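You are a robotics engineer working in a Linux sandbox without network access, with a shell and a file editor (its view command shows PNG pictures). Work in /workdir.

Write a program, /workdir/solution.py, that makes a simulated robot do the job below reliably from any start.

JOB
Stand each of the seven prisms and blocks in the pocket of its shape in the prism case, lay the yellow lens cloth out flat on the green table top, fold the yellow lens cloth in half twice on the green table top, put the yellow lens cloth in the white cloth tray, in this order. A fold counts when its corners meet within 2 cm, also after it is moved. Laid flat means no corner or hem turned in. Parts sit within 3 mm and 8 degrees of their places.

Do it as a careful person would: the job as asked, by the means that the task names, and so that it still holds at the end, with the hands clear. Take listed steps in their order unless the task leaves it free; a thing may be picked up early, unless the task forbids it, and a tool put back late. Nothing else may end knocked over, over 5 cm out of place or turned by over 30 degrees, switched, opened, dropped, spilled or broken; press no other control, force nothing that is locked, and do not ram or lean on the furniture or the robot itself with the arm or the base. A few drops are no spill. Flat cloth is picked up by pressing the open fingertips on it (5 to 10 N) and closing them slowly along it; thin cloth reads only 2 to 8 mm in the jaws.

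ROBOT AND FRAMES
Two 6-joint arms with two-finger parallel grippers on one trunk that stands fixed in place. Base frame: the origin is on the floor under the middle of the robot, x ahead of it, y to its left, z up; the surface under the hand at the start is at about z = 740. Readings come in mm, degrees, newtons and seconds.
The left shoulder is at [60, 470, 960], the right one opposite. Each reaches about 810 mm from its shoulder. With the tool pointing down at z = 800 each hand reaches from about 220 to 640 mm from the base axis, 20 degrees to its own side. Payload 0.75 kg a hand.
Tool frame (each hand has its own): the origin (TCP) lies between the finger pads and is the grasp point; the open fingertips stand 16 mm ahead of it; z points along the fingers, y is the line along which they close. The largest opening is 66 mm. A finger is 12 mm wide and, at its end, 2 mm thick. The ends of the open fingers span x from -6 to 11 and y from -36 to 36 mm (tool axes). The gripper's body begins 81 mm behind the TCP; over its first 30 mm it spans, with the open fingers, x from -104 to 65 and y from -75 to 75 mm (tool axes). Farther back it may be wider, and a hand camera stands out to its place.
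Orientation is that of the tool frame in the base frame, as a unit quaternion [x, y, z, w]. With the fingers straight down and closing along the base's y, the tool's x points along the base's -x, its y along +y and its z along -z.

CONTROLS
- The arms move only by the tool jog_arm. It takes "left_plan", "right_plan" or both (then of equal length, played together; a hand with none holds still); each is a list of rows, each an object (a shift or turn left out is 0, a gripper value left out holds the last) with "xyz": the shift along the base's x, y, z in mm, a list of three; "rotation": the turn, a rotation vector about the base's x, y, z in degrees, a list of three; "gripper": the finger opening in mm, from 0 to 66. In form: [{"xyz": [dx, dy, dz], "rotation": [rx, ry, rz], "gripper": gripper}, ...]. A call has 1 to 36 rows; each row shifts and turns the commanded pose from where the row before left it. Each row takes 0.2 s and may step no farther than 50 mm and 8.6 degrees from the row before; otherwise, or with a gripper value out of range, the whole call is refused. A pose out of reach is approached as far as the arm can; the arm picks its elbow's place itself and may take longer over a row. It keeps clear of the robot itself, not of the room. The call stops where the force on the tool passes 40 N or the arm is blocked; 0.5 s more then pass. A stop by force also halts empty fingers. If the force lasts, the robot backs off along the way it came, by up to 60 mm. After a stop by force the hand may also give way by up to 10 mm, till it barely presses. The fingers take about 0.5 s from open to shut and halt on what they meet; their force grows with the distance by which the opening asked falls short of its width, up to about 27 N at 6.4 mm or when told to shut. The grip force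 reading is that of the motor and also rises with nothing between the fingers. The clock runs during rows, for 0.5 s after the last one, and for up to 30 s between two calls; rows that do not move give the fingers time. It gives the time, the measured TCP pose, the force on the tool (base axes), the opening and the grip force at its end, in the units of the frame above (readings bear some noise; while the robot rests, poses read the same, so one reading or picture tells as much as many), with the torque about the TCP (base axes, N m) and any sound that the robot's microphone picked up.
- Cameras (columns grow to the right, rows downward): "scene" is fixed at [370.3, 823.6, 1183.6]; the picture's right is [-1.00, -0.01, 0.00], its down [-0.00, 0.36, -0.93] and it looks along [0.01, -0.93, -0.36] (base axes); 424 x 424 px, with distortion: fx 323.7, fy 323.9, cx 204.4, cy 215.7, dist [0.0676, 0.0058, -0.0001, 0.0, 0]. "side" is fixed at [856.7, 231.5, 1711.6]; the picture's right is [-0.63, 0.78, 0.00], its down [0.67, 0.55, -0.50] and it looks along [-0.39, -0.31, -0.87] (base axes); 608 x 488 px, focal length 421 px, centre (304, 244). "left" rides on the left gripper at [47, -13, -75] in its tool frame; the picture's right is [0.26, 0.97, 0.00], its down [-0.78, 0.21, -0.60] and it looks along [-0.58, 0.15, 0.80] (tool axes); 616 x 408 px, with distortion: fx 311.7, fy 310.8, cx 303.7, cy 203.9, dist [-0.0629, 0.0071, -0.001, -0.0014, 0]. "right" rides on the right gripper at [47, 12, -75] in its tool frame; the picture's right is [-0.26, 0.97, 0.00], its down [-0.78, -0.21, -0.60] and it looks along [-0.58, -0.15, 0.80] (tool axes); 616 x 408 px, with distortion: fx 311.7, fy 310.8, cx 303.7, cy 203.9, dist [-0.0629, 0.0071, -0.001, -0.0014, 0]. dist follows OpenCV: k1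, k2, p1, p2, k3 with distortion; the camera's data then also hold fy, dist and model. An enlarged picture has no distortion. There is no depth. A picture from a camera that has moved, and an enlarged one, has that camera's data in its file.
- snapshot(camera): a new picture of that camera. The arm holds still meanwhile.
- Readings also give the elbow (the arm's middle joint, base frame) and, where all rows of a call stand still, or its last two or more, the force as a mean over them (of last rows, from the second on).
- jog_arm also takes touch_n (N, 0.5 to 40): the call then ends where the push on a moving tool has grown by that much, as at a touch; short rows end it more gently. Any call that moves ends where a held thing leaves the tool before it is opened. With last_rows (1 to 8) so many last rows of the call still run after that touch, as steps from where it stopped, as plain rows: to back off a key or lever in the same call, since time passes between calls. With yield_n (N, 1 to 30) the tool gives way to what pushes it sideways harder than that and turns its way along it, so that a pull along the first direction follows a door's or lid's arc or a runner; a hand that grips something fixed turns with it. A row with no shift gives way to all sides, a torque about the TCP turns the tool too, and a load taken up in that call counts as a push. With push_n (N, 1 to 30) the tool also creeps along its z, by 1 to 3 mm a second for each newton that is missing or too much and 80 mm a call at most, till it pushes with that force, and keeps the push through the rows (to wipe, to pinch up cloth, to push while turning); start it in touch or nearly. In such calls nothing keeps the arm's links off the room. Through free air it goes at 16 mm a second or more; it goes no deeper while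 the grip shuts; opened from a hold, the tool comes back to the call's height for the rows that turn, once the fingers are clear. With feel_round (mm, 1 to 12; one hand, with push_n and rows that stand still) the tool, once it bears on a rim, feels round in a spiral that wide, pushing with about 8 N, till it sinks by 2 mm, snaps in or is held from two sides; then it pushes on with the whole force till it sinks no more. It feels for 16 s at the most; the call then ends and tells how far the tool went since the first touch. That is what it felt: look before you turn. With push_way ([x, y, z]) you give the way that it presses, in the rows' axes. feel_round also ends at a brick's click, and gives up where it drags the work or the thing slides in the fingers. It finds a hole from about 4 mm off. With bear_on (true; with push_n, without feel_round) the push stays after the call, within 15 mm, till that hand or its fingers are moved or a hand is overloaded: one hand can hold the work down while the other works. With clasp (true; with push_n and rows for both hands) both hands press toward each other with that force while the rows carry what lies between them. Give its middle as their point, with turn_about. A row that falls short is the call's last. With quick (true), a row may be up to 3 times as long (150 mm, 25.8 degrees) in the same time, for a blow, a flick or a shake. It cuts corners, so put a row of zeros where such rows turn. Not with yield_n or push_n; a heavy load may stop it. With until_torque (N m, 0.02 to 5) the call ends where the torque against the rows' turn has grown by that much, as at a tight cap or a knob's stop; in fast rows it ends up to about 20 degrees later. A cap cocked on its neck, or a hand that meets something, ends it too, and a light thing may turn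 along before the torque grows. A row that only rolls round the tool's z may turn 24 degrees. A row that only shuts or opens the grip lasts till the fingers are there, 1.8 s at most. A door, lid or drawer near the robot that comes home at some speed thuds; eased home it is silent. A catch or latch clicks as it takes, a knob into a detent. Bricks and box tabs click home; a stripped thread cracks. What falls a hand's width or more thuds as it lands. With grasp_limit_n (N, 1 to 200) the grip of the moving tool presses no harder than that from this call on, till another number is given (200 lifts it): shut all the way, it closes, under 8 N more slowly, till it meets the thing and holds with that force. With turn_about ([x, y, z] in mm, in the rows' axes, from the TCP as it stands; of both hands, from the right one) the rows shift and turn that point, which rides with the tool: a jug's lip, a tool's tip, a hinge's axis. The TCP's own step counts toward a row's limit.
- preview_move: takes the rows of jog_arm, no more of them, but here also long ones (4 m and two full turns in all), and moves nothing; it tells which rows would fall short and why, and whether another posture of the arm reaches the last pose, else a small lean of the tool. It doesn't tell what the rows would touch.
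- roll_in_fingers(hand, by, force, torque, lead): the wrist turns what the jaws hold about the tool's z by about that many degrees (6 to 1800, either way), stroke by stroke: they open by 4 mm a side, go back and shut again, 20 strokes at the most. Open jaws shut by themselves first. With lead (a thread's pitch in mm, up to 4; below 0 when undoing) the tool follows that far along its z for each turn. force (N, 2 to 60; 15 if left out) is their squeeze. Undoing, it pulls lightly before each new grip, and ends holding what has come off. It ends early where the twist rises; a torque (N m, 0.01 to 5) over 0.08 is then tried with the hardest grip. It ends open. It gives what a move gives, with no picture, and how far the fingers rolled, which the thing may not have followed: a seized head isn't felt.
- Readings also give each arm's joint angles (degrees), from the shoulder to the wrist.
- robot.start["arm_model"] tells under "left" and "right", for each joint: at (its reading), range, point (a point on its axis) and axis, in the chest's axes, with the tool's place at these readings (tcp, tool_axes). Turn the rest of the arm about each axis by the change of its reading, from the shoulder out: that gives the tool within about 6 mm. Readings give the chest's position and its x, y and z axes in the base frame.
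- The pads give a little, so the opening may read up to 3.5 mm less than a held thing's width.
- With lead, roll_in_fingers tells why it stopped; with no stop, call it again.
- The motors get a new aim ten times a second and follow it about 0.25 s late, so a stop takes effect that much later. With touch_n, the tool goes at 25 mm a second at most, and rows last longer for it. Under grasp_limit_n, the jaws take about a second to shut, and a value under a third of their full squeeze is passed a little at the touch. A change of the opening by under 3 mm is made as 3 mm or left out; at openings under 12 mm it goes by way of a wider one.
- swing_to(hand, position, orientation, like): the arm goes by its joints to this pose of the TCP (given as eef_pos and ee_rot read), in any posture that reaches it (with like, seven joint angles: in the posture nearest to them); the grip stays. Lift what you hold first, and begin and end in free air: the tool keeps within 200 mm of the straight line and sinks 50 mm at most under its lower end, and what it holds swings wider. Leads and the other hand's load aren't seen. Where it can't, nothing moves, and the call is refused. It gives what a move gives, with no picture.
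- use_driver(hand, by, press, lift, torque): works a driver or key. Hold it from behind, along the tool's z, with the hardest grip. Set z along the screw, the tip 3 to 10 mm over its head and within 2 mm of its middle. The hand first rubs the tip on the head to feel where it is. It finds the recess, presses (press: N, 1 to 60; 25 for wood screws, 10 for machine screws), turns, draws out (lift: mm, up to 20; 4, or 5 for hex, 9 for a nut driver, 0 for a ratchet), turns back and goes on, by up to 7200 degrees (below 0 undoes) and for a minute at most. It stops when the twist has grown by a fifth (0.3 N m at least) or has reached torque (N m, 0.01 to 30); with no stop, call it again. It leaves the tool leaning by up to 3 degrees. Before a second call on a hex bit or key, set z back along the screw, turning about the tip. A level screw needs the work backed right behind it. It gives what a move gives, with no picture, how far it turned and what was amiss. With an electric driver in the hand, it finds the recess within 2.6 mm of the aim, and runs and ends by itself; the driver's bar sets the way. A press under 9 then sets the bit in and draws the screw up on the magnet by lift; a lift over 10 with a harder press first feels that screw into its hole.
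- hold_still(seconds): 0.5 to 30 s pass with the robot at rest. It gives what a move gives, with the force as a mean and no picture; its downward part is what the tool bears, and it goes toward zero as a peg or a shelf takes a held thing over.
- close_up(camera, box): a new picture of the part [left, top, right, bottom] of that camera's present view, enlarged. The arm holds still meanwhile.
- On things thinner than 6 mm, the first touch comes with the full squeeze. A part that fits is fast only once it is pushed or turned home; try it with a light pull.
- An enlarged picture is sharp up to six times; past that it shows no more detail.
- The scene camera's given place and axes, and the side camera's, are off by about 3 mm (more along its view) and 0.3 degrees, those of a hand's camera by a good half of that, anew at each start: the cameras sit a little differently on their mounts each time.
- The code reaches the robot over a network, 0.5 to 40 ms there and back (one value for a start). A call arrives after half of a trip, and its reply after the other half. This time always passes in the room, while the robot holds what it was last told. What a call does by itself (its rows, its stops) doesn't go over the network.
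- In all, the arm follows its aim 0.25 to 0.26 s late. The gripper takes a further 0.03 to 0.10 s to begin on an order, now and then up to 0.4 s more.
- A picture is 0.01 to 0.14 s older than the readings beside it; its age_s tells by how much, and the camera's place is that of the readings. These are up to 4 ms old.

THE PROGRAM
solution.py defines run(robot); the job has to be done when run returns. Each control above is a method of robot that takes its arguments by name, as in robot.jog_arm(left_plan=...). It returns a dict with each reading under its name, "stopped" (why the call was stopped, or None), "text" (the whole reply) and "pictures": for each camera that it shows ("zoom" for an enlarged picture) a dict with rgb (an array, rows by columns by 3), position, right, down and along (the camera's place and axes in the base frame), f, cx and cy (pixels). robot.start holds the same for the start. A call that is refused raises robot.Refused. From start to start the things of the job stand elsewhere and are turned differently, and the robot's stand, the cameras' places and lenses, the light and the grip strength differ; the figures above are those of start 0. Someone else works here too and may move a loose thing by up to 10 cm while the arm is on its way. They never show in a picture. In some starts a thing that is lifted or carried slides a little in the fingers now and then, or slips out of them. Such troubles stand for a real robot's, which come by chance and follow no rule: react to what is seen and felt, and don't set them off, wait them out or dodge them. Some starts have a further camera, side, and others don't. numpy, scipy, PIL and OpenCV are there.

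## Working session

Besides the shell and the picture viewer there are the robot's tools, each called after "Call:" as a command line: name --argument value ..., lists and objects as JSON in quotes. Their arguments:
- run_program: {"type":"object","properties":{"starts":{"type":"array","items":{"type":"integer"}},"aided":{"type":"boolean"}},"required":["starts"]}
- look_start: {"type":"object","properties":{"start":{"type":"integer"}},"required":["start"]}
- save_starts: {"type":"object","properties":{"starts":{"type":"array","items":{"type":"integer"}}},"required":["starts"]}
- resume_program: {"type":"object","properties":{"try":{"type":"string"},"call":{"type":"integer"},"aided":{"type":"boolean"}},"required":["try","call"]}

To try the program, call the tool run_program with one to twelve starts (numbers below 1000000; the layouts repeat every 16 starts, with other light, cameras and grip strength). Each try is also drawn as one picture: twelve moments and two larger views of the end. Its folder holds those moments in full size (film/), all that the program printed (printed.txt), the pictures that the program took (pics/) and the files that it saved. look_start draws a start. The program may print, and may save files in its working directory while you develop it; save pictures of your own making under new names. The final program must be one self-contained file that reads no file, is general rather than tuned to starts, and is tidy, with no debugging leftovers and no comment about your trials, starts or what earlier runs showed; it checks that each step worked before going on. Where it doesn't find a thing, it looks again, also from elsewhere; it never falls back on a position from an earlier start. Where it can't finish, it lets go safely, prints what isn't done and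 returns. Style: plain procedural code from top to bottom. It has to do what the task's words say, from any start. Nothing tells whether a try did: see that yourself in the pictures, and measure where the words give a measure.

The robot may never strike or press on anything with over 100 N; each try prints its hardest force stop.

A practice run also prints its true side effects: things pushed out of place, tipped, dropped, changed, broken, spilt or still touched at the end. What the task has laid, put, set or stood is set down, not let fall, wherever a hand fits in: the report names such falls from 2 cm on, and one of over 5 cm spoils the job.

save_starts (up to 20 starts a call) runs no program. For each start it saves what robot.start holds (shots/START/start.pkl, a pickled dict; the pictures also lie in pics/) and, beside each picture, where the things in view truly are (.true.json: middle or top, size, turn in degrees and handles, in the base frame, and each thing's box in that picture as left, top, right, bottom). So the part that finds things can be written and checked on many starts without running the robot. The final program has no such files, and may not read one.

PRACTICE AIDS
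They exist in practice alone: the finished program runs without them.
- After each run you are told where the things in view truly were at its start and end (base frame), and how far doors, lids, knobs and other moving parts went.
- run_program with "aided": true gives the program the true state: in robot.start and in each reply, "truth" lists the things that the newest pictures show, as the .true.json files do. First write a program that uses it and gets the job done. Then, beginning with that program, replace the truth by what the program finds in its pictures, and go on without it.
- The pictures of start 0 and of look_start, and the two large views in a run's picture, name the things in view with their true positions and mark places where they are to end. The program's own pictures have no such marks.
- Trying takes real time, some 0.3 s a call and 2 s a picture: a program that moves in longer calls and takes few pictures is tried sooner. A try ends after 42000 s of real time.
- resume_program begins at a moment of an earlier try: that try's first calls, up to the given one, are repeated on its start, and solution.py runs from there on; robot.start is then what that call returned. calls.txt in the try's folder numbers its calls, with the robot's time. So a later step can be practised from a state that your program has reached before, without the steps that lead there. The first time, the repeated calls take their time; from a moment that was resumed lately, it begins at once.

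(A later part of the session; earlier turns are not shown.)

View /workdir/v/a.png

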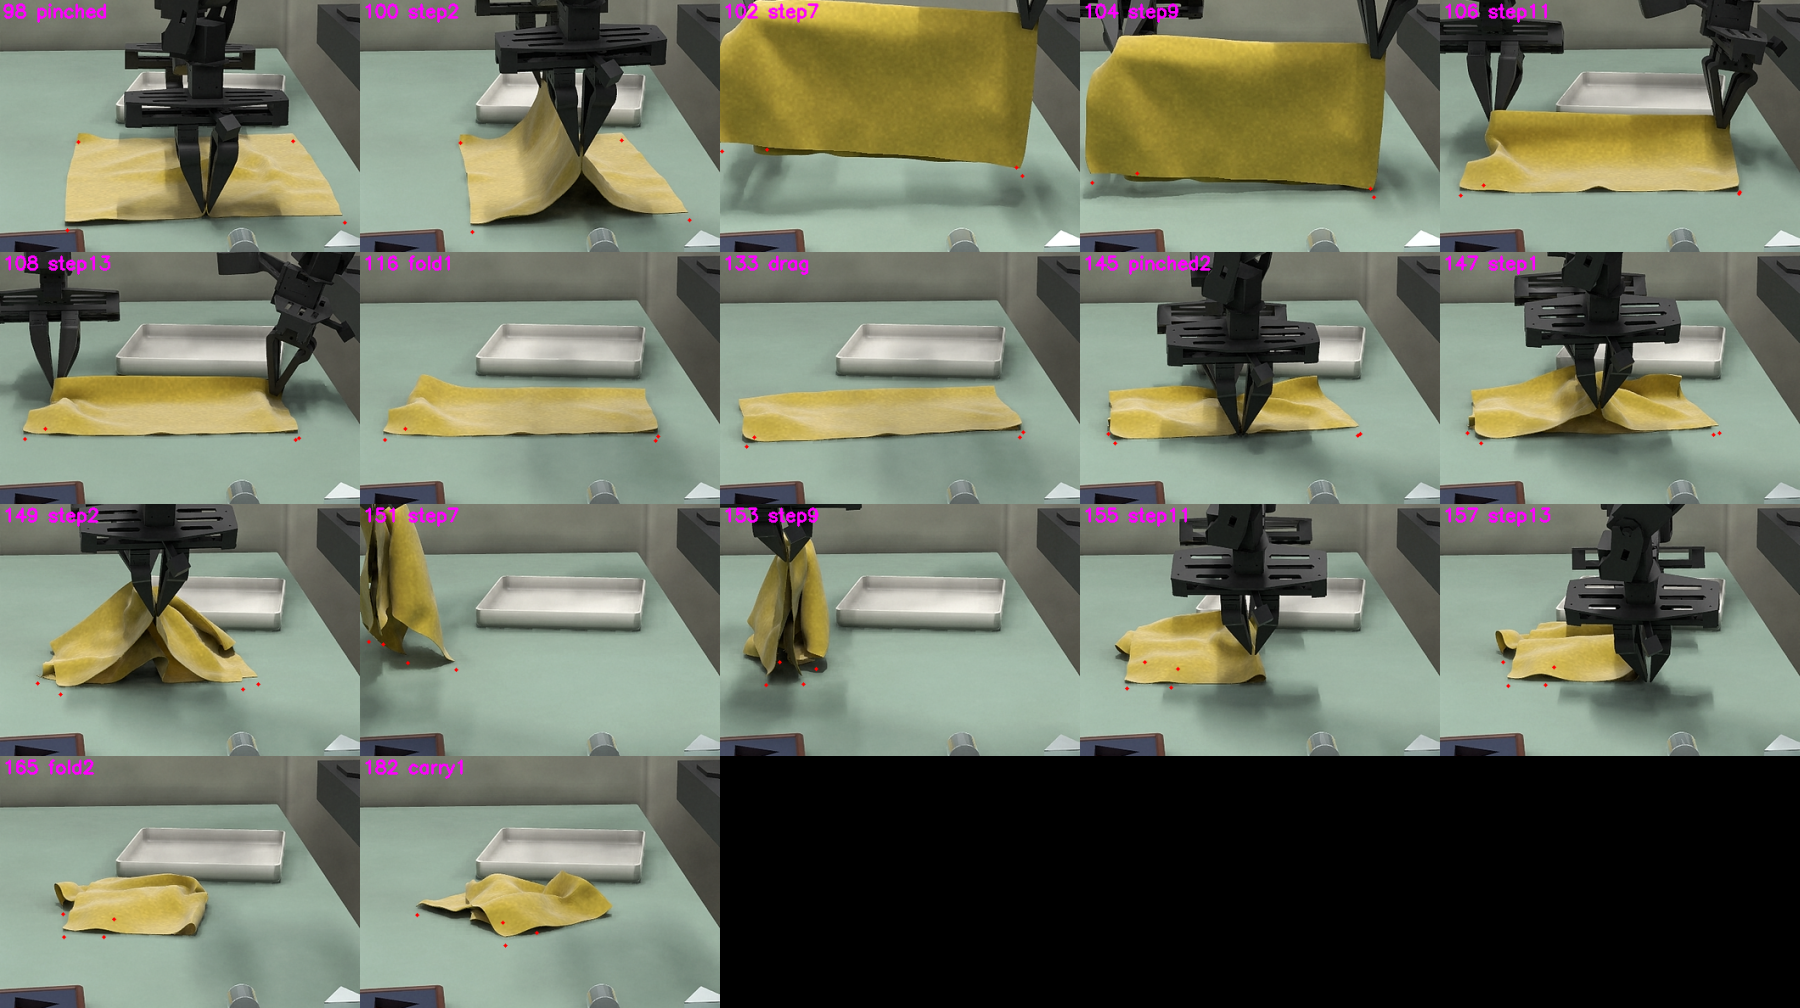

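```bash
cd /workdir; wc -l src/*.py dev/*.py | tail -70; cat src/10_arm.py src/20_move.py
```

```text
    32 dev/e13.py
    22 dev/e2.py
    54 dev/e20.py
    32 dev/e21.py
    11 dev/e22.py
    49 dev/e23.py
    64 dev/e26.py
     6 dev/e27.py
     5 dev/e28.py
     5 dev/e29.py
    13 dev/e3.py
    10 dev/e30.py
    25 dev/e31.py
    28 dev/e32.py
     4 dev/e33.py
    18 dev/e34.py
     4 dev/e35.py
    46 dev/e4.py
    18 dev/e40.py
     5 dev/e41.py
    16 dev/e42.py
    17 dev/e43.py
    18 dev/e44.py
    27 dev/e5.py
    12 dev/e6.py
    49 dev/e7.py
    18 dev/e8.py
    23 dev/e9.py
    11 dev/fine.py
    11 dev/fine2.py
    12 dev/fine3.py
    11 dev/fl.py
    36 dev/fric.py
     8 dev/fric2.py
    26 dev/fric3.py
    17 dev/fric4.py
    50 dev/hooks.py
    42 dev/kin.py
     4 dev/last.py
    47 dev/lib0.py
    56 dev/lib1.py
    13 dev/map.py
    65 dev/mid.py
    22 dev/off.py
     4 dev/pick.py
    38 dev/pin.py
    14 dev/rect.py
    11 dev/sheet.py
    13 dev/st.py
     9 dev/t1.py
    11 dev/t10.py
    23 dev/t11.py
    13 dev/t12.py
     4 dev/t13.py
    14 dev/t14.py
    22 dev/t15.py
     5 dev/t16.py
    15 dev/t2.py
     8 dev/t3.py
    15 dev/t4.py
    14 dev/t5.py
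    16 dev/t6.py
    10 dev/t7.py
     4 dev/t8.py
    14 dev/t9.py
    25 dev/top.py
    23 dev/top2.py
    13 dev/tr_prism.py
    20 dev/trace.py
  3847 total
"""Stand seven prisms in their case, then spread a lens cloth, fold it twice and put it in its tray.

All lengths are in mm and all angles in degrees. A pose is a pair (position, rotation matrix).
"""
import itertools

import cv2
import numpy as np
from scipy import ndimage
from scipy.optimize import least_squares, linear_sum_assignment
from scipy.spatial import cKDTree
from scipy.spatial.transform import Rotation

HANDS = ("left", "right")
TABLE_Z = 740.0
UP = np.array([0.0, 0.0, 1.0])

# What the program knows at the moment: the robot, its last readings, and a record for each arm.
world = {}


# ---------------------------------------------------------------- geometry

def unit(v):
    v = np.asarray(v, float)
    return v / (np.linalg.norm(v, axis=-1, keepdims=True) + 1e-12)


def turn(axis, angle):
    """Rotation matrix about the base axis 0, 1 or 2."""
    c, s = np.cos(np.radians(angle)), np.sin(np.radians(angle))
    i, j = (axis + 1) % 3, (axis + 2) % 3
    R = np.eye(3)
    R[i, i] = R[j, j] = c
    R[j, i], R[i, j] = s, -s
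    return R


def to_matrix(rotvec):
    return cv2.Rodrigues(np.radians(np.asarray(rotvec, float)))[0]


def to_rotvec(R):
    return Rotation.from_matrix(R).as_rotvec(degrees=True)


def heading(v):
    return float(np.degrees(np.arctan2(v[1], v[0])))


def bearing(angle):
    return np.array([np.cos(np.radians(angle)), np.sin(np.radians(angle)), 0.0])


def wrap(angle, period=360.0):
    return (angle + period / 2) % period - period / 2


def lifted(xy, z):
    return np.array([xy[0], xy[1], z], float)


def pointing(yaw, lean=0.0):
    """Fingers down, leaning by `lean` toward the heading `yaw`, and closing across that heading."""
    return turn(2, yaw) @ turn(1, 180.0 - lean)


def compose(a, b):
    return a[0] + a[1] @ b[0], a[1] @ b[1]


def inverse(a):
    return -a[1].T @ a[0], a[1].T


def apply(pose, points):
    return np.asarray(points, float) @ pose[1].T + pose[0]


def blend(a, b, t):
    return a[0] + t * (b[0] - a[0]), to_matrix(t * to_rotvec(b[1] @ a[1].T)) @ a[1]


def gap(a, b):
    """Distance and angle between two poses."""
    return float(np.linalg.norm(a[0] - b[0])), float(np.linalg.norm(to_rotvec(a[1] @ b[1].T)))


# ---------------------------------------------------------------- the arms' kinematics

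UPPER_ARM, ELBOW_SET, FOREARM, HAND_LENGTH = 305.9, 11.22, 299.9, 199.8
JOINTS = [0, 1, 3, 4, 5, 6]
JOINT_LOW = np.array([-175.0, -104.0, 25.0, -175.0, -105.0, -175.0])
JOINT_HIGH = np.array([175.0, 70.0, 178.0, 175.0, 126.0, 175.0])
SENSE = {"left": np.array([-1, 1, 1, -1, 1, -1.0]), "right": np.ones(6)}
TOOL_AXES = turn(1, 90.0)


def chain(hand, q):
    """Tool pose, elbow and wrist of the ideal arm at the joint angles q."""
    q = q * SENSE[hand]
    waist = turn(2, q[0])
    elbow = world[hand]["shoulder"] + waist @ turn(1, q[1] + ELBOW_SET)[:, 2] * UPPER_ARM
    forearm = waist @ turn(1, q[1] + q[2] - 90.0)
    wrist = elbow + forearm[:, 0] * FOREARM
    R = forearm @ turn(0, q[3]) @ turn(1, q[4]) @ turn(0, q[5]) @ TOOL_AXES
    return (wrist + R[:, 2] * HAND_LENGTH, R), elbow, wrist


def ideal_joints(hand, pose, near):
    """Joint angles of the ideal arm for a pose, with the wrist's posture nearest to `near`; None beyond reach."""
    d = pose[0] - pose[1][:, 2] * HAND_LENGTH - world[hand]["shoulder"]
    span, rise = np.linalg.norm(d), np.degrees(np.arctan2(d[2], np.hypot(d[0], d[1])))
    if not 60.0 < span < UPPER_ARM + FOREARM - 0.5:
        return None
    at_shoulder = np.degrees(np.arccos((UPPER_ARM ** 2 + span ** 2 - FOREARM ** 2) / (2 * UPPER_ARM * span)))
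    at_wrist = np.degrees(np.arccos((FOREARM ** 2 + span ** 2 - UPPER_ARM ** 2) / (2 * FOREARM * span)))
    waist, shoulder, pitch = heading(d), 90.0 - rise - at_shoulder - ELBOW_SET, at_wrist - rise
    W = (turn(2, waist) @ turn(1, pitch)).T @ pose[1] @ TOOL_AXES.T
    bend = np.degrees(np.arccos(np.clip(W[0, 0], -1, 1)))
    roll, spin = heading([-W[2, 0], W[1, 0]]), heading([W[0, 2], W[0, 1]])
    options = [np.array([waist, shoulder, pitch + 90.0 - shoulder, *w]) * SENSE[hand]
               for w in ((roll, bend, spin), (wrap(roll + 180.0), -bend, wrap(spin + 180.0)))]
    return min(options, key=lambda q: np.abs(q - near)[3:5].sum())


def gravity_load(hand, q):
    """Rough torque of the arm's weight on each joint, in N m."""
    (_, R), elbow, wrist = chain(hand, q)
    shoulder, waist = world[hand]["shoulder"], q[0] * SENSE[hand][0]
    out, along = bearing(waist), unit(wrist - elbow)
    hand_centre = wrist + 90.0 * R[:, 2] - 15.0 * R[:, 0]
    moment = np.cross(hand_centre - wrist, -UP) * 0.009
    pitch_axis = to_matrix(along * q[3] * SENSE[hand][3]) @ bearing(waist + 90.0)
    at_elbow = ((hand_centre - elbow) * 0.009 + (wrist - elbow) * 0.0035) @ out
    at_shoulder = at_elbow + (elbow - shoulder) @ out * 0.020
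    return np.array([0.0, at_shoulder, at_elbow, moment @ along, moment @ pitch_axis, moment @ R[:, 2]]) * SENSE[hand]


# The calibration of an arm: joint zeros, joint flex, shift and tilt of its foot, shift and tilt of its camera.
ZEROS, FLEX, FOOT_SHIFT, FOOT_TILT, LENS_SHIFT, LENS_TILT = (
    slice(0, 6), slice(6, 12), slice(12, 15), slice(15, 18), slice(18, 21), slice(21, 24))
CALIBRATION_SPREAD = np.array([1.0, 0.8, 0.8, 3.0, 2.0, 3.0] + [0.01, 0.06, 0.1, 0.5, 0.5, 0.01]
                              + [1.0] * 3 + [0.3] * 3 + [2.0] * 3 + [0.2] * 3)


def foot_pose(hand, calibration):
    R, shoulder = to_matrix(calibration[FOOT_TILT]), world[hand]["shoulder"]
    return shoulder - R @ shoulder + calibration[FOOT_SHIFT], R


def tool_at(hand, q, calibration=None, load=None):
    """Where the tool truly is when the joints read q."""
    c = world[hand]["calibration"] if calibration is None else calibration
    load = gravity_load(hand, q) if load is None else load
    return compose(foot_pose(hand, c), chain(hand, q + c[ZEROS] + c[FLEX] * load)[0])


def camera_mount(hand, calibration=None):
    c = world[hand]["calibration"] if calibration is None else calibration
    position, R = world[hand]["mount"]
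    return position + c[LENS_SHIFT], to_matrix(c[LENS_TILT]) @ R


def joints_for(hand, pose, near=None, margin=2.0):
    """Joint readings that truly bring the tool to a pose; None if it is out of reach."""
    c = world[hand]["calibration"]
    near = world[hand]["q"] if near is None else near
    q = ideal_joints(hand, compose(inverse(foot_pose(hand, c)), pose), near + c[ZEROS])
    if q is None:
        return None
    q = q - c[ZEROS] - c[FLEX] * gravity_load(hand, q - c[ZEROS])
    room = np.array([1.0, 1.0, 4.0, 3.0, 2.0, 3.0]) * margin
    return q if np.all((q > JOINT_LOW + room) & (q < JOINT_HIGH - room)) else None


def posture_for(hand, pose, margin=2.0):
    """Joints for a pose with the wrist bent the usual way and clear of its straight position; else None."""
    q = joints_for(hand, pose, np.array([0.0, 0.0, 0.0, 0.0, 90.0, 0.0]), margin)
    return q if q is not None and q[4] > 14.0 and abs(q[3]) < 110.0 else None


def tool(hand):
    return tool_at(hand, world[hand]["q"])


def opening(hand):
    return world["readings"][hand + "_opening"]


def read_joints(hand, readings):
    """Joint angles, sharpened with the finer readings of the elbow and the tool."""
    q = np.array(readings[hand + "_joint angles"], float)[JOINTS]
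    R = Rotation.from_quat(readings[hand + "_ee_rot"]).as_matrix()

    def misfit(x):
        (position, axes), elbow, _ = chain(hand, x)
        twist = axes @ R.T
        return np.r_[(x - q) / 0.04, (position - readings[hand + "_eef_pos"]) / 0.15,
                     (elbow - readings[hand + "_elbow"]) / 0.2, (twist - twist.T)[[2, 0, 1], [1, 2, 0]] / 0.0016]

    r = misfit(q)
    slope = np.array([(misfit(q + 0.01 * e) - r) / 0.01 for e in np.eye(6)]).T
    return q - np.linalg.lstsq(slope, r, rcond=None)[0]


# ---------------------------------------------------------------- moving the arms

# A joint rests short of its command: its weight sags it, and friction holds it anywhere in a band.
# An arm's "slack" tells where in that band each joint is, from -1 to 1.
SAG = np.array([0.0, 0.17, 0.125, 0.5, 0.6, 0.0])
BAND = np.array([0.15, 0.50, 0.48, 0.12, 0.20, 0.15])
BAND_PER_LOAD = np.array([0.0, 0.09, 0.0, 0.0, 0.0, 0.0])


def friction_band(hand, q):
    return BAND + BAND_PER_LOAD * np.abs(gravity_load(hand, q))


def command_for(hand, q, slack):
    return q - SAG * gravity_load(hand, q) + slack * friction_band(hand, q)


def take_readings(reply, commands=None):
    """Note a reply; `commands` holds the last joint command of each hand that was moved."""
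    world["readings"] = reply
    for hand in HANDS:
        arm = world[hand]
        q = read_joints(hand, reply)
        if commands and hand in commands:
            command = q if reply["stopped"] else commands[hand]
            slack = (command - command_for(hand, q, 0.0)) / friction_band(hand, q)
            arm["slack"] = np.clip(slack, -1.0, 1.0)
        arm["q"] = q
    return reply


def rows_along(hand, path):
    """The rows that lead the joints through `path`, and the last joint command."""
    arm = world[hand]
    q, slack = arm["q"], arm["slack"]
    command = command_for(hand, q, slack)
    pose, rows = chain(hand, command)[0], []
    for target in path:
        moving = np.abs(target - q) > 0.03
        slack, q = np.where(moving, np.sign(target - q), slack), np.where(moving, target, q)
        command = command_for(hand, target, slack)
        ahead = chain(hand, command)[0]
        rows.append({"xyz": ahead[0] - pose[0], "rotation": to_rotvec(ahead[1] @ pose[1].T)})
        pose = ahead
    return rows, command


def within_row_limits(rows):
    """Carry what exceeds a row's limits over to the next row."""
    shift, twist, result = np.zeros(3), np.eye(3), []
    for row in rows:
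        shift, twist = shift + row["xyz"], to_matrix(row["rotation"]) @ twist
        step = shift * min(1.0, 49.0 / (np.linalg.norm(shift) + 1e-9))
        rotvec = to_rotvec(twist)
        rotvec *= min(1.0, 8.5 / (np.linalg.norm(rotvec) + 1e-9))
        shift, twist = shift - step, twist @ to_matrix(-rotvec)
        result.append(dict(row, xyz=step.tolist(), rotation=rotvec.tolist()))
    return result


def follow(paths, grips=None, **options):
    """Lead one or both hands through joint paths of equal length; `grips` gives openings row by row."""
    count = len(next(iter(paths.values())))
    for first in range(0, count, 36):
        plans, commands = {}, {}
        for hand, path in paths.items():
            rows, commands[hand] = rows_along(hand, path[first:first + 36])
            for row, grip in zip(rows, (grips or {}).get(hand, [])[first:first + 36]):
                row["gripper"] = float(np.clip(grip, 0.0, 66.0))
            plans[hand + "_plan"] = within_row_limits(rows)
        reply = take_readings(world["robot"].jog_arm(**plans, **options), commands)
        if reply["stopped"]:
            return False
    return True


def pace(tracks, speed):
    """Rows for dense joint tracks of equal length: at most `speed` mm a row, easing in and out."""
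    effort = 0.0
    for hand, track in tracks.items():
        poses = [chain(hand, q)[0] for q in track]
        steps = np.array([gap(a, b) for a, b in zip(poses, poses[1:])])
        swing = np.abs(np.diff(track, axis=0)).max(axis=1)
        effort = np.maximum(effort, np.max([steps[:, 0] / speed, steps[:, 1] / 7.0, swing / 12.0], axis=0))
    marks = np.r_[0.0, np.cumsum(effort + 1e-9)]
    count = int(np.ceil(marks[-1])) + (2 if marks[-1] > 1.0 else 1 if marks[-1] > 0.3 else 0)
    weights = np.minimum(np.minimum(np.arange(1, count + 1) / 2.0, np.arange(count, 0, -1) / 2.5), 1.0)
    at = np.cumsum(weights) / weights.sum() * marks[-1]
    return {hand: np.array([np.interp(at, marks, joint) for joint in np.array(track).T]).T
            for hand, track in tracks.items()}


def straight_track(hand, poses, q=None, steps=8):
    """Joints along straight lines through `poses`, from q on; None where the arm cannot follow them."""
    track = [world[hand]["q"] if q is None else q]
    for goal in poses:
        origin = tool_at(hand, track[-1])
        for t in np.arange(1, steps + 1) / steps:
            ahead = joints_for(hand, blend(origin, goal, t), track[-1], margin=0.5)
            if ahead is None or np.abs(ahead - track[-1]).max() > 60.0:
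                return None
            track.append(ahead)
    return np.array(track)


def move(goals, speed=30.0, grips=None, **options):
    """Move hands in straight lines through their lists of poses. Tells whether they got through."""
    tracks = {hand: straight_track(hand, poses) for hand, poses in goals.items()}
    if any(track is None for track in tracks.values()):
        return False
    return follow(pace(tracks, speed), {hand: [grip] for hand, grip in (grips or {}).items()}, **options)


def settle(goals, tolerance=1.0, tries=3):
    """Bring hands to their poses, correcting until they are within `tolerance`."""
    for _ in range(tries):
        off = {hand: [pose] for hand, pose in goals.items()
               if np.max(np.array(gap(tool(hand), pose)) / [1.0, 0.6]) > tolerance}
        if not off or not move(off, speed=15.0):
            break
    return all(gap(tool(hand), pose)[0] < 3.0 * tolerance for hand, pose in goals.items())


def set_grips(grips, rows=1, **options):
    """Open or shut fingers, evenly over some rows, with the arms at rest."""
    plans = {hand + "_plan": [{"gripper": float(np.clip(g, 0.0, 66.0))}
                              for g in np.linspace(opening(hand), grip, rows + 1)[1:]]
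             for hand, grip in grips.items()}
    return take_readings(world["robot"].jog_arm(**plans, **options))


# A finger's sections in the tool frame: z, least and greatest x, and its inner and outer y from the pad.
FINGER = np.array([[-75.0, -25, 23, 5, 28], [-51, -36, 27, 4, 28], [-34, -29, 13, 3, 24], [16, -7, 5.5, 0, 2.5]])
# The rest of the hand as boxes (middle and half size): rail, camera, housing and wrist.
BODY = np.array([[[0, 0, -95], [33, 77, 16]], [[42, 0, -89], [23, 25, 11]],
                 [[-75, 0, -118], [40, 27, 22]], [[0, 0, -175], [42, 45, 65]]], float)


def box_corners(centre, half):
    return np.asarray(centre, float) + np.array(list(itertools.product((-1, 1), repeat=3))) * half


def finger_corners(section, gape, side):
    z, x_low, x_high, y_in, y_out = section
    return np.array([[x, side * (gape / 2 + y), z] for x in (x_low, x_high) for y in (y_in, y_out)])


BODY_CORNERS = np.concatenate([box_corners(*box) for box in BODY])


def lowest_point(pose, gape=66.0, load=()):
    """Height of the lowest point of the hand and of the points `load` (tool frame) that it carries."""
    fingers = [finger_corners(section, gape, side) for section in FINGER for side in (-1, 1)]
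    return apply(pose, np.concatenate([BODY_CORNERS, *fingers, np.reshape(load, (-1, 3))]))[:, 2].min()


def clearance(pose, gape, points):
    """Distance from the hand, with the space between its fingers, to the nearest of some points."""
    local = apply(inverse(pose), np.reshape(points, (-1, 3)))
    x, y, z = local.T
    x_low, x_high, _, y_out = (np.interp(z, FINGER[:, 0], column) for column in FINGER[:, 1:].T)
    beyond = [np.c_[np.maximum(x_low - x, x - x_high), np.abs(y) - gape / 2 - y_out, np.abs(z + 30.0) - 46.0]]
    beyond += [np.abs(local - middle) - half for middle, half in BODY]
    return min(np.linalg.norm(part.clip(0), axis=1).min(initial=np.inf) for part in beyond)


def swing_track(hand, goal, floor, load):
    """Joints from here to the joints `goal`, arched to keep the hand above `floor`; a load is kept at that height."""
    track = np.linspace(world[hand]["q"], goal, 25)
    ends = [lowest_point(tool_at(hand, q), load=load) for q in track[[0, -1]]]
    for k, way in enumerate(track[1:-1], 1):
        least = min(floor, ends[0] + 25.0 * k, ends[1] + 25.0 * (24 - k))
        most = max(floor, ends[0] - 10.0 * k, ends[1] - 10.0 * (24 - k)) if len(load) else np.inf
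        for _ in range(6):
            pose = tool_at(hand, way)
            height = lowest_point(pose, load=load)
            lack = np.clip(height, least, most) - height
            if abs(lack) < 1.0:
                break
            way[1] -= np.degrees(lack / max(np.linalg.norm((pose[0] - world[hand]["shoulder"])[:2]), 250.0))
    return track


def swing(hand, goal, floor=TABLE_Z + 70.0, speed=45.0, grip=None, load=()):
    """Take a hand through free air to the joints `goal`. Tells whether it arrived."""
    for _ in range(2):
        follow(pace({hand: swing_track(hand, goal, floor, load)}, speed), None if grip is None else {hand: [grip]})
        if gap(tool(hand), tool_at(hand, goal))[0] < 15.0 and np.abs(world[hand]["q"] - goal).max() < 25.0:
            return True
    return False
```

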